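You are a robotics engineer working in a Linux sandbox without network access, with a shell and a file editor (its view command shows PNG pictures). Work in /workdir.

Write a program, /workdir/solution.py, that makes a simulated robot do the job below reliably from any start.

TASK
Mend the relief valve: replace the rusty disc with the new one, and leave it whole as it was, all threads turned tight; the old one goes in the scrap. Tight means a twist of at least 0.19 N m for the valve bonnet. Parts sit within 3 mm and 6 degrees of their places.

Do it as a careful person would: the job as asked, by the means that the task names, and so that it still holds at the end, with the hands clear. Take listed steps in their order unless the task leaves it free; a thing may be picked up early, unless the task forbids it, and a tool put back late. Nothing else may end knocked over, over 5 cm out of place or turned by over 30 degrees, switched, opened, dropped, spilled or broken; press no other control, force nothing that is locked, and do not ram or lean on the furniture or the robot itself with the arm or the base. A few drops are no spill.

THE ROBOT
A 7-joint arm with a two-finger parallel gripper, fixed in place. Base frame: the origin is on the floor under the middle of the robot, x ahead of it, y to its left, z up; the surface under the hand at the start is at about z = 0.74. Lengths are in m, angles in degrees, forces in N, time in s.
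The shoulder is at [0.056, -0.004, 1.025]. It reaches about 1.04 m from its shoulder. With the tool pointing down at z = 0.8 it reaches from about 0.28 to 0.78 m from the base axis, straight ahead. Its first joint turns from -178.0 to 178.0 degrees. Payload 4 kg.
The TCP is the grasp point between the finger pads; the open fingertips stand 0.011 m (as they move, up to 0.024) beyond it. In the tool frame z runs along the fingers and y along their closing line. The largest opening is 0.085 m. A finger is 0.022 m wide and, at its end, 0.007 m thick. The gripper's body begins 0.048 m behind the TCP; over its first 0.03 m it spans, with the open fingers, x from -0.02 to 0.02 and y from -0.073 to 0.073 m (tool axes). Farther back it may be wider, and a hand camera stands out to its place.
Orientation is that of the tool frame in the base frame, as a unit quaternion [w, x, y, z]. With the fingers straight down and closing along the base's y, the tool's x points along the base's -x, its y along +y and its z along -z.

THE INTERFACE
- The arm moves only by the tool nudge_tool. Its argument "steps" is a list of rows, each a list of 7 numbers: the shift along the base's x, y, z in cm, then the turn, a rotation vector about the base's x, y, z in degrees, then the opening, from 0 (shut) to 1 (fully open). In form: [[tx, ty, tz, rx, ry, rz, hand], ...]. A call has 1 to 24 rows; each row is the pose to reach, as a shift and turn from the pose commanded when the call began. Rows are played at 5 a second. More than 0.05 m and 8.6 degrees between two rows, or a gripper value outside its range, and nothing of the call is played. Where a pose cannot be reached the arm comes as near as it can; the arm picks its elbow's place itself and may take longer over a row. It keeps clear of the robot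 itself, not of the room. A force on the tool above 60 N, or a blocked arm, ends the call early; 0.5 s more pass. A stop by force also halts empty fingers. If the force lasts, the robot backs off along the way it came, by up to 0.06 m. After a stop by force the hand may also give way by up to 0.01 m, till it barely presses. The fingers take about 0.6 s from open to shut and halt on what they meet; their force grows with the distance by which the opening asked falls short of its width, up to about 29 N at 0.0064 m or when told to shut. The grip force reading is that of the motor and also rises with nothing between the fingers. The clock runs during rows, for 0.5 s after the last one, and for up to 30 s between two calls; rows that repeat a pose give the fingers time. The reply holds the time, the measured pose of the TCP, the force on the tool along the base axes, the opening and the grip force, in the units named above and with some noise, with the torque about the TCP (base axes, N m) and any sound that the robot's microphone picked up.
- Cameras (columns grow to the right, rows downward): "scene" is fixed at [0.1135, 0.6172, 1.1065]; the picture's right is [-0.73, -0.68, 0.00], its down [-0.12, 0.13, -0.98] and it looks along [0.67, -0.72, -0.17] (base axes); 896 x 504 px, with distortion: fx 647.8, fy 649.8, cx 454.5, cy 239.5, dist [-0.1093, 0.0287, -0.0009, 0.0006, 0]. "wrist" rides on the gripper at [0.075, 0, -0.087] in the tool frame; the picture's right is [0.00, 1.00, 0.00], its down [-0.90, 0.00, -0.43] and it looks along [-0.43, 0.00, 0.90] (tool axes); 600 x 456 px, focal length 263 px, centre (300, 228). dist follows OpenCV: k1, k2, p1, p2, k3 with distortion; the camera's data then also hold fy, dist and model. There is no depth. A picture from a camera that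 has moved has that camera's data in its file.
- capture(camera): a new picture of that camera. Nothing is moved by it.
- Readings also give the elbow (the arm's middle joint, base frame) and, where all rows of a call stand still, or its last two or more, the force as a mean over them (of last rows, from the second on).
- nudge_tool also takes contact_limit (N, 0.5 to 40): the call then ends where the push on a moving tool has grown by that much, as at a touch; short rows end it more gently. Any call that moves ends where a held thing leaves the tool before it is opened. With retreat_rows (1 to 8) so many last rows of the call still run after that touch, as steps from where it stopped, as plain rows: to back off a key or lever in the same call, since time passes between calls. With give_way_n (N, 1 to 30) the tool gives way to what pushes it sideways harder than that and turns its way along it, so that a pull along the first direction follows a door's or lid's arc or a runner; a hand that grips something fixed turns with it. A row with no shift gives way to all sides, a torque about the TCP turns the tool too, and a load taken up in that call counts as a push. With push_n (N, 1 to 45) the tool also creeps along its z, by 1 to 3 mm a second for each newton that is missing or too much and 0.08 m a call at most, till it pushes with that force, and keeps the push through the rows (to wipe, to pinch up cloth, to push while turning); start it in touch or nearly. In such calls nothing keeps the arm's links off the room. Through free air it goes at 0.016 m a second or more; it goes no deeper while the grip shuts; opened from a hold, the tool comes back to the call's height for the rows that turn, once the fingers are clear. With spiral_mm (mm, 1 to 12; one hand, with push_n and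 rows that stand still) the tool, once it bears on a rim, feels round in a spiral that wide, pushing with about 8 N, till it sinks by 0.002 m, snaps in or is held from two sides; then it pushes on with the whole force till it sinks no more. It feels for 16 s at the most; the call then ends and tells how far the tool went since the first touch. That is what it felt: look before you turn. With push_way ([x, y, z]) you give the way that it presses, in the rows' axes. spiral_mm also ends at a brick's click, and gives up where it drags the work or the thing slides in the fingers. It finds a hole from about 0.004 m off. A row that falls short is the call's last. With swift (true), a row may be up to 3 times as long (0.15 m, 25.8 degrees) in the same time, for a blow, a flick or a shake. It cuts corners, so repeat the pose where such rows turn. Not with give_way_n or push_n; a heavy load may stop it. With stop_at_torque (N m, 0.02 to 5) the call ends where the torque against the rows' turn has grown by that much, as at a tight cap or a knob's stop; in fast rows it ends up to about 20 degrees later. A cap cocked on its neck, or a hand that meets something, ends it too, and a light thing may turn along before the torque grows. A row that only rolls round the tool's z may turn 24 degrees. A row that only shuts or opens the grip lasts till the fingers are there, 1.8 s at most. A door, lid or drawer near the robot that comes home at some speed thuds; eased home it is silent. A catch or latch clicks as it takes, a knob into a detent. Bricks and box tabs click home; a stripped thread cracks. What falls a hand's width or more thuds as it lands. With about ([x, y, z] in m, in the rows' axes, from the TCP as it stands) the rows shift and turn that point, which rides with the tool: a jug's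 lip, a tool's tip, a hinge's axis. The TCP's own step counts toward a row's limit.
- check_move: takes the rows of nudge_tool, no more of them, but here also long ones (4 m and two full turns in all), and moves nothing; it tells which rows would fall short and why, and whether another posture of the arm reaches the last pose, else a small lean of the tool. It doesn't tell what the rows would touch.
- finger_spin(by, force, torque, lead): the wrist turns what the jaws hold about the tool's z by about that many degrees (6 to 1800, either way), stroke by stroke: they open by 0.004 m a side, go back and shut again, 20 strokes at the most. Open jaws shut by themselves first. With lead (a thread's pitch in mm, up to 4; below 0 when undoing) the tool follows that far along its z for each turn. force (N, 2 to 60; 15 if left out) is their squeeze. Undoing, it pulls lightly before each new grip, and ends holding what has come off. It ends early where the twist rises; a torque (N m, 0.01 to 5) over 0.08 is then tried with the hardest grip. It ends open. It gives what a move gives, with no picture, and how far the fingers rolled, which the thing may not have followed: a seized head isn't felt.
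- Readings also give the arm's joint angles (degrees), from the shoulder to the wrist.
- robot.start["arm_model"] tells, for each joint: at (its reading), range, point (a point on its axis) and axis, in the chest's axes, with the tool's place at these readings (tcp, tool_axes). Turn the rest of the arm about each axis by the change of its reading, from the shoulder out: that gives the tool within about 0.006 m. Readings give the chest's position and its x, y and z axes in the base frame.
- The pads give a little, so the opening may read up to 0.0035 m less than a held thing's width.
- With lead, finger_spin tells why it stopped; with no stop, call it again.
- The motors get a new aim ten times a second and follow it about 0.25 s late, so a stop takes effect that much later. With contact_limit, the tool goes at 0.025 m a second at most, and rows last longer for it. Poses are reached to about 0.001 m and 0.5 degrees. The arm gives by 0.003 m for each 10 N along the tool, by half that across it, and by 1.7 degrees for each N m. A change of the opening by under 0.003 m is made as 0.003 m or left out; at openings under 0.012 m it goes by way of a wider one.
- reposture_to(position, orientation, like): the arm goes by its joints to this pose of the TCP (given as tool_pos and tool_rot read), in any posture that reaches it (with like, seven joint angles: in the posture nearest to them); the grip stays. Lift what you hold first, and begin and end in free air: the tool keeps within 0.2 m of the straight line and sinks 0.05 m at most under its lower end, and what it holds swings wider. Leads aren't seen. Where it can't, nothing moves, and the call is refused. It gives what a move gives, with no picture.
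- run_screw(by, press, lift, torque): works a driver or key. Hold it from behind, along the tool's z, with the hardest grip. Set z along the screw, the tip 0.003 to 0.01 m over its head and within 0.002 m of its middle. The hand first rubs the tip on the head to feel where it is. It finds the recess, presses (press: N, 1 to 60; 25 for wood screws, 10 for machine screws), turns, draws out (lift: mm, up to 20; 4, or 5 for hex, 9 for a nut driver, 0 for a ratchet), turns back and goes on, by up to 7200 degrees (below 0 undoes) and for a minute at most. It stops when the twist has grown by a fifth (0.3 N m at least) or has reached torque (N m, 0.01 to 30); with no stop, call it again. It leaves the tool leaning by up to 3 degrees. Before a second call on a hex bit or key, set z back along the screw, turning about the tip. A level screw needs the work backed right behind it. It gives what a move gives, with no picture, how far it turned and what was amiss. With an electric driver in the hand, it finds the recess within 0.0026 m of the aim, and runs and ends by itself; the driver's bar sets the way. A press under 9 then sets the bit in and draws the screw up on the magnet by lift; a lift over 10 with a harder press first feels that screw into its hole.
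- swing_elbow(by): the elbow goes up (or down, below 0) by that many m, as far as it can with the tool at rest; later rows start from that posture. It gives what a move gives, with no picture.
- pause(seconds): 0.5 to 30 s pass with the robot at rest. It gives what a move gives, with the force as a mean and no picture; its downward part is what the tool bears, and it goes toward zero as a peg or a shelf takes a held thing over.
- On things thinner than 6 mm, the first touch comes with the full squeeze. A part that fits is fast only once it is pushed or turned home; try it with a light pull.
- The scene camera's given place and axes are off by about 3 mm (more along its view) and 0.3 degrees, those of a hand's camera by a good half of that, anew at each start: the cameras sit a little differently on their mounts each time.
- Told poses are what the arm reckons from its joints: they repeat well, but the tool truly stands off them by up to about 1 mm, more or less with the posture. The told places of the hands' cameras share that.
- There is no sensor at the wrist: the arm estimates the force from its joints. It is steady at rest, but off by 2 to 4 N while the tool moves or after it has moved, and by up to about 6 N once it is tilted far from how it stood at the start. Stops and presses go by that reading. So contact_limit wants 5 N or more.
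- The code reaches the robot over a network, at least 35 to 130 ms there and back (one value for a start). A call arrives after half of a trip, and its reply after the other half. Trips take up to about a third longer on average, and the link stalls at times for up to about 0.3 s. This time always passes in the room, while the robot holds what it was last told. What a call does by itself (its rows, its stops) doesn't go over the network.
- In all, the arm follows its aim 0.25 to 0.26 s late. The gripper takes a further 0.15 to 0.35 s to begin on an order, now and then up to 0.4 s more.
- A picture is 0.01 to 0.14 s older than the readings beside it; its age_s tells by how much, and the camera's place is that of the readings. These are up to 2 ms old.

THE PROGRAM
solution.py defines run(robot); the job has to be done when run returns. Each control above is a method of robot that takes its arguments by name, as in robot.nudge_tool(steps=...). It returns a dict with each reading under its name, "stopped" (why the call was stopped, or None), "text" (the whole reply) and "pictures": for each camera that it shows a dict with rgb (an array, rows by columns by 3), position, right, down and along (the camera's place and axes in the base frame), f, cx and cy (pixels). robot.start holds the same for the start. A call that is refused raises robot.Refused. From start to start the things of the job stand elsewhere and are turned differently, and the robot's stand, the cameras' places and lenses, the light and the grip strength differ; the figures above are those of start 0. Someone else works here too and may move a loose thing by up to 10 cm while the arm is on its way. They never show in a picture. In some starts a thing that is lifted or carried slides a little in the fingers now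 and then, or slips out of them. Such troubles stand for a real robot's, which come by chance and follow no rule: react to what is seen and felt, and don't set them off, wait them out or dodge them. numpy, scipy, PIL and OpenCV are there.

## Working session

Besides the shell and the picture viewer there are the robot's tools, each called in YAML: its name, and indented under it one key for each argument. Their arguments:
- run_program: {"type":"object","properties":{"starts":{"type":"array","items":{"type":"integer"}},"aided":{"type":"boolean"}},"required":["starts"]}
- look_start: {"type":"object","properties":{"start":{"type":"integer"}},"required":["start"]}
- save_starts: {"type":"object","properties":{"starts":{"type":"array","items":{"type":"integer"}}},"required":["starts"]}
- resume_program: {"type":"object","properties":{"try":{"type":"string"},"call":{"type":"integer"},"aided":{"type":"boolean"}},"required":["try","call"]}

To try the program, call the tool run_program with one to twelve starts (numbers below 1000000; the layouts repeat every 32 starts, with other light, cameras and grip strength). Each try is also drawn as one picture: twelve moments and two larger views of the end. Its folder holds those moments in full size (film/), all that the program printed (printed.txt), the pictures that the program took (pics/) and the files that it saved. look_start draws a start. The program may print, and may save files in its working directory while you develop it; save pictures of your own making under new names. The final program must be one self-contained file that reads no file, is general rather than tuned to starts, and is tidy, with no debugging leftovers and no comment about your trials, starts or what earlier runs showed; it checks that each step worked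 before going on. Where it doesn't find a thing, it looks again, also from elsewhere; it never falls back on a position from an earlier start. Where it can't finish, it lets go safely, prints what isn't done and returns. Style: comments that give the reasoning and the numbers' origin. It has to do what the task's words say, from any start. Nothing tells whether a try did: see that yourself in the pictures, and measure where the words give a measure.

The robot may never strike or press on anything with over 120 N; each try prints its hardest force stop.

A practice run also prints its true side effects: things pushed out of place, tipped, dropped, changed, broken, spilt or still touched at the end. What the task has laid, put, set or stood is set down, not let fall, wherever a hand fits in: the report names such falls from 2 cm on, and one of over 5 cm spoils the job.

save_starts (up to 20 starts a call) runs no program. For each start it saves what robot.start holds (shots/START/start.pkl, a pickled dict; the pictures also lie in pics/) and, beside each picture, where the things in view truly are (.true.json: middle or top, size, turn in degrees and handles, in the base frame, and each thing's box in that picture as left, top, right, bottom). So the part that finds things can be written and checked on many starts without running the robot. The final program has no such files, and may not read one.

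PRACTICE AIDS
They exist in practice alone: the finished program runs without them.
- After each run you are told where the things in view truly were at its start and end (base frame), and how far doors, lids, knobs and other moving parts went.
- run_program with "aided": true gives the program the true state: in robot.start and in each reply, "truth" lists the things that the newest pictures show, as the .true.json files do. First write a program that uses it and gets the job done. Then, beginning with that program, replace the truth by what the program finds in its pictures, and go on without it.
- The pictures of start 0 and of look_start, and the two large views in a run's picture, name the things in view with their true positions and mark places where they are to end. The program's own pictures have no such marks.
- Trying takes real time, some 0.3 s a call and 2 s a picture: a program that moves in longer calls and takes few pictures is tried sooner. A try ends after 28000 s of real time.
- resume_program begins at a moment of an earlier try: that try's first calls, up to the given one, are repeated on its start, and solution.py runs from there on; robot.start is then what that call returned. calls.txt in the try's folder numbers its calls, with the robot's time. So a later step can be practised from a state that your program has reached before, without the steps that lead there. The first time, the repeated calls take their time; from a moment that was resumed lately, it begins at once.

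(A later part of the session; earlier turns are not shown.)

```bash
cd /workdir && ls && wc -l src/* dev/* && cat src/a_vision.py
```

```text
__pycache__
dev
pics
runs
shots
solution.py
src
start0
   519 src/a_vision.py
   231 src/b_arm.py
   412 src/c_bench.py
   804 src/d_job.py
   139 dev/b1.py
    68 dev/base1.py
     3 dev/build.sh
    48 dev/calib.py
    23 dev/drops.py
    12 dev/e1.py
    10 dev/e2.py
    28 dev/e3.py
     6 dev/ed.py
     3 dev/ev.sh
   100 dev/harness.py
     3 dev/lg.sh
    44 dev/lib0.py
    20 dev/mont.py
    59 dev/off.py
    78 dev/shape.py
    41 dev/tune.py
    88 dev/vis0.py
    11 dev/vs.py
  2750 total
"""Mend the relief valve: swap its rusty disc for the new one.

The valve is a stack on the disc's stem (guide, lower spring plate, spring, upper spring plate)
under a screwed bonnet. The program unscrews the bonnet, stands each part on a free spot of the
table, puts the rusty disc in the scrap tray, builds the stack up again on the new disc and
screws the bonnet tight.

Everything is found with the wrist camera, by laying the outlines of the parts over its
pictures. Each transfer is a loop of "look where the part is, do the next right thing with it",
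so a part that was moved, has slid or has fallen is dealt with by the same code.

Lengths are in m and angles in degrees; tables of dimensions are in mm.
"""
from collections import namedtuple
from contextlib import suppress
from copy import copy
from itertools import islice, product

import cv2
import numpy as np
from scipy import ndimage
from scipy.spatial.transform import Rotation

MM = 0.001
UP = np.array([0.0, 0.0, 1.0])
STILL = np.zeros((1, 3))  # a list of shifts that holds only the zero shift
TABLE = 0.740  # height of the work surface, from the robot's description

# Every part is round, so a point and a direction say all about how it lies.
Pose = namedtuple("Pose", "base axis")


def unit(v):
    return v / np.linalg.norm(v)


def length(v):
    return float(np.linalg.norm(v))


def toward(azimuth, lean=90.0):
    """Unit vector that leans from the vertical towards the given compass direction."""
    a, t = np.radians([azimuth, lean])
    return np.array([np.cos(a) * np.sin(t), np.sin(a) * np.sin(t), np.cos(t)])


def azimuth_of(v):
    return float(np.degrees(np.arctan2(v[1], v[0])))


def lean_of(axis):
    return float(np.degrees(np.arccos(np.clip(axis[2], -1, 1))))


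def wrap(angle):
    return (angle + 180.0) % 360.0 - 180.0


def frame_of(axis):
    """Some rotation matrix whose third column is the axis."""
    side = unit(np.cross(axis, [1, 0, 0] if abs(axis[0]) < 0.9 else [0, 1, 0]))
    return np.column_stack([side, np.cross(axis, side), axis])


def ring(radius, height, count):
    a = np.linspace(0, 2 * np.pi, count, endpoint=False)
    return np.column_stack([radius * np.cos(a), radius * np.sin(a), np.full(count, height)])


def lattice(reach, step):
    """All shifts within +-reach (x, y, z, in mm) in the given steps, in m."""
    ticks = [np.arange(-(r // step), r // step + 0.5) * step * MM for r in reach]
    return np.stack(np.meshgrid(*ticks), -1).reshape(-1, 3)


def fingertip(width):
    """How far the fingertips stand beyond the TCP at an opening.

    The fingers swing on 57 mm links; that gives the stated 11 mm open and 24 mm shut.
    """
    swing = np.arcsin((width / 2 - 0.006) / 0.057)
    return 0.0243 - 0.057 * (1 - np.cos(swing))


# --------------------------------------------------------------------------------------------
# Pictures
# --------------------------------------------------------------------------------------------

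# The wrist camera's nominal place, and its right, down and along axes, in the tool frame.
Mount = namedtuple("Mount", "place axes")
NOMINAL_MOUNT = Mount(np.array([0.075, 0.0, -0.088]),
                      np.array([[0.0, 1.0, 0.0], toward(180, 115.46), toward(180, 25.46)]))

# Hue range, least and most saturation, least and most brightness of each material, after the
# picture has been divided by the colour of the grey table. The ranges lie wide around what
# the materials measure: brass 32-42 deg, paint 136, rust 12-17, tray 2, base plate 216.
COLOURS = {
    "brass": (22, 65, 0.25, 1.0, 0.2, 9.0),
    "green": (100, 170, 0.22, 1.0, 0.1, 9.0),
    "patina": (20, 190, 0.08, 0.6, 0.08, 2.0),
    "rust": (2, 24, 0.3, 1.0, 0.08, 1.6),
    "red": (-20, 10, 0.45, 1.0, 0.2, 9.0),
    "blue": (195, 240, 0.15, 1.0, 0.2, 9.0),
    "steel": (-20, 340, 0.0, 0.2, 0.3, 9.0),
    "white": (-20, 340, 0.0, 0.2, 1.15, 9.0),
    "dull": (-20, 340, 0.0, 0.2, 0.0, 0.8),
    "table": (-20, 340, 0.0, 0.055, 0.45, 1.5),
    "paper": (20, 80, 0.055, 0.22, 1.05, 9.0),
}


def table_colour(pictures):
    """The colour that most of the pictures show above the fingers, which is the table's."""
    pixels = np.vstack([cv2.blur(p[:260], (5, 5))[::4, ::4].reshape(-1, 3) for p in pictures])
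    pixels = pixels + 1.0
    colour = np.median(pixels, axis=0)
    for _ in range(3):
        ratio = pixels / colour
        tint = np.abs(ratio / ratio.mean(1, keepdims=True) - 1).max(1)
        colour = np.median(pixels[tint <= max(0.04, np.quantile(tint, 0.2))], axis=0)
    return colour


class View:
    """One wrist picture with the pose and opening of the hand that took it."""

    def __init__(self, picture, tcp, tool, width, white, mount):
        self.tcp, self.tool, self.width = tcp, tool, width
        self.place(mount)
        self.focal = picture["f"]
        self.centre = np.array([picture["cx"], picture["cy"]]) - 0.5
        self.size = np.array(picture["rgb"].shape[1::-1])
        image = (picture["rgb"] / white).astype(np.float32)
        self.hsv = cv2.cvtColor(cv2.GaussianBlur(image, (0, 0), 1.5), cv2.COLOR_RGB2HSV)
        self.glare = cv2.blur(picture["rgb"], (3, 3)).min(2) > 235
        # Edges are taken from brightness and two colour differences together, because brass
        # and grey steel can be just as bright as the table.
        r, g, b = image.transpose(2, 0, 1)
        self.take_edges(np.dstack([(r + g + b) / 3, 0.8 * (r - b), g - (r + b) / 2]))
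        # An edge counts half when it is 2.5 times as steep as this picture's grain.
        self.faint = 2.5 * float(np.median(np.linalg.norm(self.gx[:260], axis=2))) + 0.008

    def take_edges(self, channels):
        channels = cv2.GaussianBlur(channels, (0, 0), 0.7)
        self.gx = cv2.Sobel(channels, -1, 1, 0, scale=1 / 8)
        self.gy = cv2.Sobel(channels, -1, 0, 1, scale=1 / 8)
        self.maps = {}

    def silhouette(self, name):
        """The same view with no other edges than those around a material. Gaps of up to 15 px
        are closed, which is 5 mm at the fingers."""
        if (name, "silhouette") not in self.maps:
            disk = cv2.getStructuringElement(cv2.MORPH_ELLIPSE, (17, 17))
            mask = cv2.morphologyEx(self.colour(name), cv2.MORPH_CLOSE, disk)
            view = self.maps[name, "silhouette"] = copy(self)
            view.take_edges(cv2.GaussianBlur(np.dstack([mask] * 3), (0, 0), 1))
            view.maps[name] = mask
        return self.maps[name, "silhouette"]

    def place(self, mount):
        self.eye = self.tcp + self.tool @ mount.place
        self.axes = mount.axes @ self.tool.T

    def pixels(self, points):
        q = (points - self.eye) @ self.axes.T
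        return self.centre + self.focal * q[..., :2] / np.maximum(q[..., 2:], MM)

    def on_level(self, pixels, height):
        """Where the rays through the pixels meet a level plane."""
        flat = (np.asarray(pixels, float) - self.centre) / self.focal
        ray = np.concatenate([flat, np.ones_like(flat[..., :1])], -1) @ self.axes
        return self.eye + ray * (height - self.eye[2]) / np.minimum(ray[..., 2:], -0.05)

    def sees(self, points):
        """Which points are in the picture and not behind the hand."""
        uv = self.pixels(points)
        # The palm fills the picture from row 392 down.
        seen = (uv > 3).all(1) & (uv < [self.size[0] - 4, 392]).all(1)
        local, eye = (points - self.tcp) @ self.tool, (self.eye - self.tcp) @ self.tool
        # Follow each line of sight through four slices of the 22 mm wide fingers, which
        # thicken from the tip and end in the wide knuckles 30 mm farther back.
        for x in (0.012, 0.004, -0.004, -0.012):
            t = (x - local[:, 0]) / (eye[0] - local[:, 0] + 1e-9)
            cut = local + t[:, None] * (eye - local)
            back = fingertip(self.width) + 0.5 * MM - cut[:, 2]
            out = np.abs(cut[:, 1]) - self.width / 2 + 0.5 * MM
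            thickness = np.where(back > 0.03, 1.0, 0.010 + 0.3 * back)
            seen &= ~((t > 0) & (t < 1) & (back > 0) & (out > 0) & (out < thickness))
        return seen

    def colour(self, name):
        """1 where the picture has the material's colour, else 0."""
        if name not in self.maps:
            h0, h1, s0, s1, v0, v1 = COLOURS[name]
            h, s, v = self.hsv.transpose(2, 0, 1)
            h = np.where(h > 340, h - 360, h)
            mask = (h >= h0) & (h <= h1) & (s >= s0) & (s <= s1) & (v >= v0) & (v <= v1)
            if name in ("brass", "paper"):
                mask |= self.glare
            self.maps[name] = mask.astype(np.float32)
        return self.maps[name]

    def lines(self, blur):
        """Edge directions as (cos 2a, sin 2a), so that a line's two sides count alike."""
        if blur not in self.maps:
            xx, yy, xy = ((a * b).sum(2) for a, b in
                          ((self.gx, self.gx), (self.gy, self.gy), (self.gx, self.gy)))
            power = xx + yy
            crest = power / (cv2.dilate(power, np.ones((3, 3))) + 1e-9)
            field = np.dstack([xx - yy, 2 * xy]) * (crest / (power + self.faint ** 2))[..., None]
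            # Blurring lets a coarse search feel an edge from farther off; the factor makes up
            # for what it takes from the height of a crest about 0.9 px wide.
            self.maps[blur] = cv2.GaussianBlur(field, (0, 0), blur) * np.hypot(1, blur / 0.9)
        return self.maps[blur]

    def read(self, image, points):
        """The image's values at a two-dimensional array of points."""
        return cv2.remap(image, self.pixels(points).astype(np.float32), None, cv2.INTER_LINEAR)

    def normals(self, points, tangents):
        along = self.pixels(points + 0.1 * MM * tangents) - self.pixels(points)
        along /= np.linalg.norm(along, axis=1, keepdims=True) + 1e-12
        return along[:, ::-1] * [1, -1]

    def agreement(self, points, tangents, shifts, blur):
        """For each shift of an outline, the summed agreement of the picture's edges with it."""
        nx, ny = self.normals(points, tangents).T
        twice = np.column_stack([nx * nx - ny * ny, 2 * nx * ny])
        return np.einsum("snk,nk->s", self.read(self.lines(blur), points + shifts[:, None]), twice)

    def misfit(self, points, tangents, reach):
        """Looks across an outline for the nearest edge, up to reach pixels away.

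        Gives for each point the edge's offset in pixels, a weight from 0 to 1, and how the
        offset changes when the point moves.
        """
        normal = self.normals(points, tangents)
        steps = np.arange(-reach - 0.5, reach + 0.51, 0.5)
        slope = 0
        for aside in (-1, 0, 1):
            start = self.pixels(points) + aside * normal[:, ::-1] * [-1, 1]
            at = (start[:, None] + steps[:, None] * normal[:, None]).astype(np.float32)
            slope = (slope + cv2.remap(self.gx, at, None, cv2.INTER_CUBIC) * normal[:, None, :1]
                     + cv2.remap(self.gy, at, None, cv2.INTER_CUBIC) * normal[:, None, 1:])
        slope = np.linalg.norm(slope, axis=2) / 3
        inner = slope[:, 1:-1]
        crest = (inner >= slope[:, :-2]) & (inner > slope[:, 2:])
        nearness = np.exp(-0.5 * (steps[1:-1] / (0.6 * reach)) ** 2)
        row, best = np.arange(len(points)), np.argmax(crest * np.sqrt(inner) * nearness, axis=1)
        a, b, c = (slope[row, best + k] for k in range(3))
        offset = steps[best + 1] + 0.25 * np.clip((a - c) / np.minimum(a - 2 * b + c, -1e-9), -1, 1)
        weight = crest[row, best] * b ** 2 / (b ** 2 + self.faint ** 2)
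        weight = weight / (1 + (offset / (0.45 * reach)) ** 2) ** 2
        q = (points - self.eye) @ self.axes.T
        change = np.column_stack([normal, -(normal * q[:, :2]).sum(1) / q[:, 2]])
        return offset, weight, (change * self.focal / q[:, 2:]) @ self.axes


# Sharp edges of the open hand that the camera always sees, measured on the gripper (tool frame,
# mm, mirrored in y): the pad's far side, its end, and three edges of the palm's plate.
HAND_EDGES = [((-10.62, 42.5, 6.0), (-10.7, 42.5, -24.0), 16),
              ((7.0, 42.5, 10.32), (-6.0, 42.5, 10.39), 8),
              ((8.91, 9.0, -48.0), (8.91, 14.8, -48.0), 8),
              ((8.45, 7.0, -48.0), (5.87, 1.5, -48.0), 8),
              ((8.2, 15.81, -48.0), (5.0, 16.59, -48.0), 3)]


def calibrate(views):
    """Finds how the camera sits on the hand from where it sees the open fingers.

    Its stated place is off by some 2 mm, and a spring plate has only 0.55 mm play on the stem.
    """
    points, tangents = [], []
    for start, end, count in HAND_EDGES:
        for mirror in ([MM, MM, MM], [MM, -MM, MM]):
            points.append(np.linspace(start, end, count) * mirror)
            tangents.append(np.tile(unit(points[-1][-1] - points[-1][0]), (count, 1)))
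    points, tangents = np.vstack(points), np.vstack(tangents)
    spread = np.array([2 * MM] * 3 + [np.radians(0.3)] * 3)  # the stated errors
    shifts = lattice((6, 6, 6), 0.6)
    score = -0.3 * ((shifts / spread[0]) ** 2).sum(1)
    for view in views:
        view.place(NOMINAL_MOUNT)
        score += view.agreement(view.tcp + points @ view.tool.T, tangents @ view.tool.T,
                                -shifts @ view.tool.T, 0.7) / len(views)
    error = np.concatenate([shifts[np.argmax(score)], np.zeros(3)])

    def mount():
        turn = Rotation.from_rotvec(error[3:]).as_matrix()
        return Mount(NOMINAL_MOUNT.place + error[:3], NOMINAL_MOUNT.axes @ turn.T)

    for reach in (3, 2, 1.5):
        normal, pull = np.diag(spread ** -2), -error / spread ** 2
        for view in views:
            view.place(mount())
            offset, weight, change = view.misfit(view.tcp + points @ view.tool.T,
                                                 tangents @ view.tool.T, reach)
            change = change @ view.tool
            change = -np.hstack([change, np.cross(points - mount().place, change)])
            weighted = change.T * weight / 0.5 ** 2 / len(views)  # edges are good to 0.5 px
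            normal, pull = normal + weighted @ change, pull + weighted @ offset
        error += np.linalg.solve(normal, pull)
    for view in views:
        view.place(mount())
    return mount()


# --------------------------------------------------------------------------------------------
# Shapes, and fitting them to pictures
# --------------------------------------------------------------------------------------------

class Shape:
    """A turned part: tubes (inner radius, outer radius, from, to, material) along its axis,
    and the circles (radius, height) that show as edges."""

    def __init__(self, tubes, rims):
        self.tubes = np.array([t[:4] for t in tubes]) * MM
        self.materials = [t[4] for t in tubes]
        self.rims = np.array(rims) * MM
        self.height = self.tubes[:, 3].max()
        self.radius, self.widest = self.tubes[:, 1].max(), self.tubes[:, 1].argmax()
        self.main_materials = {t[4] for t in tubes if t[1] * MM > 0.85 * self.radius}

    def lowest(self, axis):
        """Height of the part's lowest point over its base point."""
        ends = self.tubes[:, 2:] * axis[2]
        return float((ends.min(1) - self.tubes[:, 1] * np.hypot(*axis[:2])).min())

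    def contains(self, pose, point):
        x, y, z = (point - pose.base) @ frame_of(pose.axis)
        return any(np.hypot(x, y) < outer and low < z < high for _, outer, low, high in self.tubes)

    def hides(self, pose, points, eye, skin=0.7 * MM):
        """Which points are hidden from the eye. The tubes are shrunk by skin for this, so that
        they don't hide their own edges."""
        frame = frame_of(pose.axis)
        start = (points - pose.base) @ frame
        way = (eye - points) @ frame + 1e-9
        nearest = -(start[:, :2] * way[:, :2]).sum(1) / (way[:, :2] ** 2).sum(1)
        hidden = np.zeros(len(points), bool)
        for inner, outer, low, high in self.tubes:
            ends = (np.array([[low + skin], [high - skin]]) - start[:, 2]) / way[:, 2]
            enter, leave = np.maximum(ends.min(0), 0), np.minimum(ends.max(0), 1)
            at = np.stack([enter, leave, np.clip(nearest, enter, leave)])[..., None]
            radii = np.linalg.norm(start[:, :2] + at * way[:, :2], axis=2)
            hidden |= ((leave > enter) & (radii[2] < outer - skin)
                       & (radii[:2].max(0) > inner + skin * (inner > 0)))
        return hidden

    def outline(self, pose, view):
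        """Points and tangents on the rims and the tubes' sides, 2.5 px apart in the picture."""
        frame = frame_of(pose.axis)
        eye = (view.eye - pose.base) @ frame
        step = 2.5 * length(eye - self.height / 2 * UP) / view.focal
        points = [ring(r, z, int(2 * np.pi * r / step) + 1) for r, z in self.rims]
        tangents = [np.cross(UP, p) / r for p, (r, _) in zip(points, self.rims)]
        off_axis = np.hypot(*eye[:2])
        for _, radius, low, high in self.tubes[self.tubes[:, 1] < off_axis / 1.2]:
            heights = np.arange(low + step / 2, high, step)
            graze = np.degrees(np.arccos(radius / off_axis))
            for side in (graze, -graze):
                points.append(radius * toward(azimuth_of(eye) + side) + heights[:, None] * UP)
                tangents.append(np.tile(UP, (len(heights), 1)))
        points, tangents = np.vstack(points), np.vstack(tangents)
        # Stretches that run along the line of sight look short and are thinned out.
        share = (np.linalg.norm(np.cross(tangents, points - eye), axis=1)
                 / np.linalg.norm(points - eye, axis=1))
        keep = np.diff(np.floor(np.cumsum(share)), prepend=0) > 0
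        return pose.base + points[keep] @ frame.T, tangents[keep] @ frame.T

    def surface(self, pose):
        """Points on the end faces and sides of the tubes, with the material of each."""
        points, materials = [], []
        for (inner, outer, low, high), material in zip(self.tubes, self.materials):
            count = int(np.clip(outer / MM, 4, 12))
            rings = [(0.25 * inner + 0.75 * outer, z) for z in (low, high)]
            rings += [(outer - 0.5 * MM, low + f * (high - low)) for f in (0.3, 0.7)]
            points += [ring(r, z, count) for r, z in rings]
            materials += [material] * 4 * count
        return pose.base + np.vstack(points) @ frame_of(pose.axis).T, np.array(materials)


class Sighting(namedtuple("Sighting", "pose edges colour count")):
    """How well a pose agrees with the pictures: the mean agreement of the edges along count
    outline points (about 0.7 for a part, 0 for clutter) and the share of the right colour."""

    @property
    def merit(self):
        # A longer outline agrees by chance less often.
        return (self.edges - 0.2) * np.sqrt(self.count) * self.colour

    def passes(self, least):
        return self.edges > least and self.colour > 0.45 and self.count >= 30

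    @property
    def good(self):
        return self.passes(0.33)


NOTHING = Sighting(None, 0.0, 0.0, 0)

# How much play a fit has (see Match.fit). One view can't tell distance well, so a part that
# rests on something known is only let slide on it, and one on the valve's axis only rise.
SLIDING = (3, 3, 0.05, 0.05, 0.05, 5)
RISING = (0.5, 0.5, 3, 0.05, 0.05, 5)
FREE = (4, 4, 4, 8, 8, 8)


class Match:
    """Holds a shape against some views; others are (shape, pose) pairs that may hide it."""

    def __init__(self, shape, views, others=()):
        self.shape, self.views, self.others = shape, views, list(others)

    def visible(self, view, pose, points):
        seen = view.sees(points) & ~self.shape.hides(pose, points, view.eye)
        sight = unit(pose.base - view.eye)
        for shape, where in self.others:
            aside = length(np.cross(where.base - view.eye, sight))
            if aside < shape.height + shape.radius + self.shape.height + self.shape.radius:
                # A neighbour's edges mustn't pass for the part's, so it is taken as thicker.
                stacked = length((where.base - pose.base)[:2]) < 0.012
                seen &= ~shape.hides(where, points, view.eye, 0.7 * MM if stacked else -2.5 * MM)
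        return seen

    def outlines(self, pose):
        for view in self.views:
            # From the side any coil of the spring could pass for its end, so there only its
            # silhouette counts: the points that don't have the spring behind them.
            coils = self.shape is SPRING and abs(unit(view.eye - pose.base) @ pose.axis) < 0.7
            points, tangents = (SPRING_HULL if coils else self.shape).outline(pose, view)
            seen = self.visible(view, pose, points)
            if coils:
                seen &= ~SPRING_HULL.hides(pose, points, 2 * points - view.eye)
                seen &= ~SPRING_HULL.hides(pose, points, view.eye)
                view = view.silhouette("green")
            if seen.sum() >= 8:
                yield view, points[seen], tangents[seen]

    def scan(self, pose, shifts=STILL, blur=0.7):
        """The best sighting among the shifted copies of a pose."""
        edges, colour, count, spots = np.zeros(len(shifts)), np.zeros(len(shifts)), 0, 0
        surface, materials = self.shape.surface(pose)
        for view, points, tangents in self.outlines(pose):
            edges += view.agreement(points, tangents, shifts, blur)
            count += len(points)
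            seen = self.visible(view, pose, surface)
            spots += seen.sum()
            for material in set(materials[seen]):
                at = surface[seen & (materials == material)] + shifts[:, None]
                colour += view.read(view.colour(material), at).sum(1)
        if not spots:
            return NOTHING
        best = np.argmax(edges * colour)
        return Sighting(Pose(pose.base + shifts[best], pose.axis),
                        edges[best] / count, colour[best] / spots, count)

    def solid(self, pose):
        """False if edges of the other things are seen where the shape would hide them. Such
        edges agree by 0.15 at most when they are hidden, and by 0.4 or more when they aren't."""
        total, count = 0.0, 20  # a few points prove nothing
        for shape, where in self.others:
            rest = [other for other in self.others if other[1] is not where]
            for view, points, tangents in Match(shape, self.views, rest).outlines(where):
                hidden = self.shape.hides(pose, points, view.eye)
                if hidden.any():
                    total += view.agreement(points[hidden], tangents[hidden], STILL, 0.7)[0]
                    count += hidden.sum()
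        return total / count < 0.3

    def fit(self, pose, play, frame=np.eye(3)):
        """Refines a pose by least squares on the edges.

        play holds how far the middle of the part may be off along the frame's axes (mm) and
        how far it may be turned about them (degrees).
        """
        if pose is None:
            return NOTHING
        spread = np.concatenate([np.multiply(play[:3], MM), np.radians(play[3:])])
        half = self.shape.height / 2
        first, error = Pose(pose.base + half * pose.axis, pose.axis), np.zeros(6)
        for reach in (3, 2.5, 2, 1.5, 1.5):
            normal, pull = np.diag(spread ** -2), -error / spread ** 2
            for view, points, tangents in self.outlines(pose):
                offset, weight, change = view.misfit(points, tangents, reach)
                turn = np.cross(points - pose.base - half * pose.axis, change)
                change = np.hstack([change @ frame, turn @ frame])
                normal = normal + (change.T * weight) @ change
                pull = pull + (change.T * weight) @ offset
            error += np.linalg.solve(normal, pull)
            axis = Rotation.from_rotvec(frame @ error[3:]).apply(first.axis)
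            pose = Pose(first.base + frame @ error[:3] - half * axis, axis)
        return self.scan(pose)


# The dimensions are measured on the parts. Each shape stands as it does in the valve.
LOWER_PLATE = Shape([(4, 15.8, 0, 9.5, "steel"), (4, 9, 9.5, 14, "steel")],
                    [(16, 0.7), (16, 9.1), (9.1, 10), (9, 13.7), (3.8, 13.7), (4.2, 0)])
UPPER_PLATE = Shape([(4, 9, 0, 4.5, "steel"), (4, 15.8, 4.5, 14, "steel")],
                    [(16, 13.3), (16, 4.9), (9.1, 4), (9, 0.3), (3.8, 0.3), (4.2, 14)])
GUIDE = Shape([(5.8, 19, 0, 7, "brass"), (5.8, 22.3, 7, 16.4, "brass"),
               (5.8, 10, 16.4, 26, "brass")],
              [(19, 0.3), (5.8, 0.3), (22.2, 7.5), (22.6, 16.2), (10.1, 17.1), (9.4, 26),
               (5.8, 25.3)])
SPRING = Shape([(10, 14.1, 0, 37, "green")], [(14.2, 2.5), (9.8, 0.5), (14, 36.6), (9.8, 36.7)])
SPRING_HULL = Shape([(0, 14.1, 0, 37, "green")], [(14.1, 0.5), (14.1, 36.5)])
NEW_DISC, RUSTY_DISC = (
    Shape([(0, 13, 0, 3, seal), (0, 14.6, 3, 8, foot), (0, 5.5, 8, 44.5, stem),
           (0, 3.45, 44.5, 102.5, stem)],
          [(13, 0), (14.7, 7.5), (5.6, 8.3), (5.6, 44.2), (3.5, 102.2)])
    for seal, foot, stem in (("white", "brass", "steel"), ("patina", "patina", "rust")))
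BONNET = Shape([(0, 28, 0, 12, "brass"), (0, 26.9, 12, 21, "brass"), (0, 24, 21, 31, "brass"),
                (0, 21.5, 31, 92.4, "brass"), (0, 18, 92.4, 96.8, "brass"),
                (0, 9, 96.8, 102, "steel"), (0, 4, 102, 119, "steel")],
               [(23.5, 0), (28.5, 0), (26.9, 12), (21.5, 92.4), (18.1, 96.8)])
BODY = Shape([(15, 24, 8, 40, "brass"), (19.6, 27.8, 40, 57, "brass"),
              (19.6, 23.2, 57, 67.5, "brass")], [(28.1, 57.2), (23.3, 67.7), (19.6, 66.8)])
BONNET_TIGHT = TABLE + 0.0585  # height of the bonnet's lower end when it is screwed down
PITCH = 1.5 * MM  # of its thread, which is three turns long
```

```bash
cd /workdir && cat src/b_arm.py
```

```text
# --------------------------------------------------------------------------------------------
# The arm
# --------------------------------------------------------------------------------------------

class Upset(Exception):
    """Something is not as it was believed to be; looking again may sort it out."""


class OutOfReach(Upset):
    """A move has fallen short."""


class GiveUp(Exception):
    """The job can't be finished."""


SHOULDER = np.array([0.06, 0.0, 1.025])
FULL_OPENING = 0.085
PAD = 0.011  # half the width of a finger
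TOUCH = 7.0  # N; the force reading wanders by up to 4 N while the arm moves


def heading_of(point):
    return azimuth_of(point - SHOULDER)


def near_heading(yaw, point):
    """The same yaw, counted so that the last joint is within half a turn of its middle."""
    return heading_of(point) + wrap(yaw - heading_of(point))


class Hand(namedtuple("Hand", "tcp yaw tilt")):
    """A pose of the hand with its closing line level. The camera is on the side that yaw
    points to, and tilt swings the fingers from straight down towards that side."""

    @property
    def axes(self):
        x, z = toward(self.yaw, 90 - self.tilt), toward(self.yaw, 180 - self.tilt)
        return np.column_stack([x, np.cross(z, x), z])

    def shifted(self, shift):
        return self._replace(tcp=self.tcp + shift)

    def raised(self, height):
        return self.shifted(height * UP)

    def between(self, other, share):
        return Hand(*(a + share * (b - a) for a, b in zip(self, other)))

    def reachable(self):
        """With the elbow up. By the arm's model the upper arm is 0.421 long, the forearm 0.314
        and the hand 0.310, and the wrist bends by 117 and rolls by 175 degrees at most."""
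        fingers = self.axes[:, 2]
        wrist = self.tcp - 0.310 * fingers - SHOULDER
        span = length(wrist)
        if not 0.28 < span < 0.718 or abs(self.yaw - heading_of(self.tcp)) > 150:
            return False
        droop = np.degrees(np.arccos((span ** 2 + 0.314 ** 2 - 0.421 ** 2) / (2 * span * 0.314)))
        forearm = toward(azimuth_of(wrist), lean_of(wrist / span) + droop)
        return forearm @ fingers > np.cos(np.radians(110))

    def balls(self, width):
        """Balls (x, y, z, radius) that cover the hand; the first eight are its fingers' ends."""
        tip, pad = fingertip(width) / MM, width / 2 / MM
        paired = [(5.5, pad + 3.5, tip - 5.5, 5.5), (-5.5, pad + 3.5, tip - 5.5, 5.5),
                  (4, pad + 5, tip - 18, 7.5), (-4, pad + 5, tip - 18, 7.5),
                  (0, pad + 8, tip - 32, 13), (0, pad + 14, tip - 48, 18),
                  (0, pad / 2 + 34, -54, 21), (0, 46, -80, 22), (0, 14, -68, 22)]
        balls = [(x, side * y, z, r) for x, y, z, r in paired for side in (1, -1)]
        balls += [(80, 0, -100, 22), (50, 0, -105, 20), (60, 0, -158, 25), (-47, 0, -100, 22)]
        balls += [(0, 0, z, 44) for z in range(-110, -320, -40)]  # wrist
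        balls = np.array(balls) * MM
        return np.column_stack([self.tcp + balls[:, :3] @ self.axes.T, balls[:, 3]])

    def headroom(self, width):
        """Heights of the lowest fingertip corner, and of the lowest point of the rest."""
        tilt = np.radians(self.tilt)
        corner = self.tcp[2] - fingertip(width) * np.cos(tilt) - PAD * abs(np.sin(tilt))
        balls = self.balls(width)[8:]
        return corner, (balls[:, 2] - balls[:, 3]).min()


class Arm:
    """Moves the hand. Rows count from the commanded pose, so that is kept track of in aim."""

    def __init__(self, robot):
        self.robot = robot
        self.opening = FULL_OPENING
        self.read(robot.start)
        self.resync()

    def read(self, reply):
        w, x, y, z = reply["tool_rot"]
        self.tool = Rotation.from_quat([x, y, z, w]).as_matrix()
        self.tcp, self.width = np.array(reply["tool_pos"]), reply["grip_width"]
        self.joints, self.text = reply["joint angles"], reply["text"]
        return reply["stopped"]

    def resync(self):
        yaw = near_heading(azimuth_of(self.tool[:, 1]) + 90, self.tcp)
        tilt = np.degrees(np.arctan2(self.tool[2, 0], -self.tool[2, 2]))
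        self.aim, self.aim_axes = Hand(self.tcp, yaw, tilt), self.tool

    def rows(self, path):
        """The shift and turn from the commanded pose to each pose of a path."""
        rows, last = [], np.zeros(3)
        for hand in path:
            turn = Rotation.from_matrix(hand.axes @ self.aim_axes.T).as_rotvec(degrees=True)
            long_way = turn * (1 - 360 / max(length(turn), 1e-6))
            last = turn if length(turn - last) <= length(long_way - last) else long_way
            rows.append((hand.tcp - self.aim.tcp, last))
        return rows

    def steps(self, rows):
        return [[float(x) for x in (*100 * shift, *turn, self.opening / FULL_OPENING)]
                for shift, turn in rows]

    def can(self, path):
        """Asks the robot whether the arm, as it stands, would get through these poses."""
        return "fall short" not in self.robot.check_move(steps=self.steps(self.rows(path)))["text"]

    def play(self, rows, end, **options):
        """Plays rows that lead to the pose end. False if the asked-for touch or torque came."""
        stopped = self.read(self.robot.nudge_tool(steps=self.steps(rows), **options))
        way = rows[-1][0]
        if "out of reach" in self.text:
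            self.resync()
            raise OutOfReach("a pose is out of reach")
        if not stopped:
            # A move ends some 0.4 mm off by chance, and aim drifts from what the robot was told
            # by up to 1 mm. Taking over a quarter of each long move's miss removes the drift.
            # A miss of several mm in free air is no chance, and is taken over in full.
            miss = (self.tcp - end.tcp) * (length(way) > 0.01)
            drift = miss if length(miss) > 4 * MM and not options else 0.25 * miss * [1, 1, 0]
            self.aim, self.aim_axes = end.shifted(drift), end.axes
        elif "row's line" in stopped:
            self.aim = self.aim.shifted(way * ((self.tcp - self.aim.tcp) @ way) / (way @ way))
        else:
            self.resync()
        if stopped and "asked" not in stopped:
            raise Upset(stopped)
        return not stopped

    def follow(self, path, **options):
        """Moves through the poses, five a second. False at a touch."""
        for first in range(0, len(path), 22):  # at 8 degrees a row, less than half a turn
            piece = path[first:first + 22]
            if not self.play(self.rows(piece), piece[-1], **options):
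                return False
        return True

    def go(self, hand, step=0.03, **options):
        """Moves straight to a pose, by step a row. False at a touch."""
        turn = np.hypot(hand.yaw - self.aim.yaw, hand.tilt - self.aim.tilt)
        count = int(max(length(hand.tcp - self.aim.tcp) / step, turn / 7)) + 1
        return self.follow([self.aim.between(hand, (k + 1) / count) for k in range(count)],
                           **options)

    def feel(self, shift, step):
        """Shifts the hand until it touches something. False if it did.

        The force reading can jump by itself, so a touch has to come twice at the same place.
        """
        goal, last = self.aim.shifted(shift), None
        while not self.go(goal, step, contact_limit=TOUCH):
            if last is not None and (self.tcp - last) @ unit(shift) < 0.7 * MM:
                return False
            last = self.tcp
        return True

    def centre(self, point, target):
        """Brings a point of the tool frame over the target."""
        self.go(self.aim.shifted((target - self.aim.tcp - self.tool @ point) * [1, 1, 0]))

    def roll(self, by, rise=0.0, step=23.0, **options):
        """Turns the upright hand about the vertical, as far as the last joint allows."""
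        count = int(abs(by) / step) + 1
        rows = [(rise * UP * (k + 1) / count, by * UP * (k + 1) / count) for k in range(count)]
        with suppress(OutOfReach):
            self.play(rows, self.aim.raised(rise)._replace(yaw=self.aim.yaw + by), **options)

    def spin(self, by, torque, pitch):
        """Screws on what is between the fingers, by feel. True if the torque was reached."""
        self.read(self.robot.finger_spin(by=by, force=30, torque=torque, lead=pitch / MM))
        self.opening = self.width
        self.resync()
        return "rose to the torque" in self.text

    def open(self, width):
        self.opening = float(np.clip(width, 0, FULL_OPENING))
        self.play([(np.zeros(3), np.zeros(3))], self.aim)

    def grip(self, width):
        """Shuts the fingers on something of that width; True if they met it.

        9 mm short of the width gives the full force, and should the part go, the fingers won't
        snap on to the stem inside it.
        """
        self.open(width - 9 * MM)
        # The pads give, so the opening may read up to 3.5 mm less.
        return -4.5 * MM < self.width - width < 3 * MM

    @property
    def gripping(self):
        return self.width > self.opening + 2 * MM

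    def raise_elbow(self):
        """Rolling the hand far swings the elbow aside, which costs reach. This undoes it."""
        if abs(self.joints[2]) > 30:
            self.read(self.robot.swing_elbow(by=0.3))

    def reposture(self, hand):
        """Goes to a pose with the elbow up and the last joint in the middle of its range."""
        x, y, z, w = Rotation.from_matrix(hand.axes).as_quat().tolist()
        try:
            self.read(self.robot.reposture_to(position=hand.tcp.tolist(), orientation=[w, x, y, z],
                                              like=[heading_of(hand.tcp), 40, 0, 60, 0, 80, 0]))
            self.resync()
        except self.robot.Refused:
            self.go(hand)

    def wait(self, seconds):
        self.read(self.robot.pause(seconds=seconds))

    def shoot(self):
        """A wrist picture, with the hand's pose and opening read at rest just before it."""
        self.wait(0.5)
        picture = self.robot.capture(camera="wrist")["pictures"]["wrist"]
        return picture, self.tcp, self.tool, self.width
```

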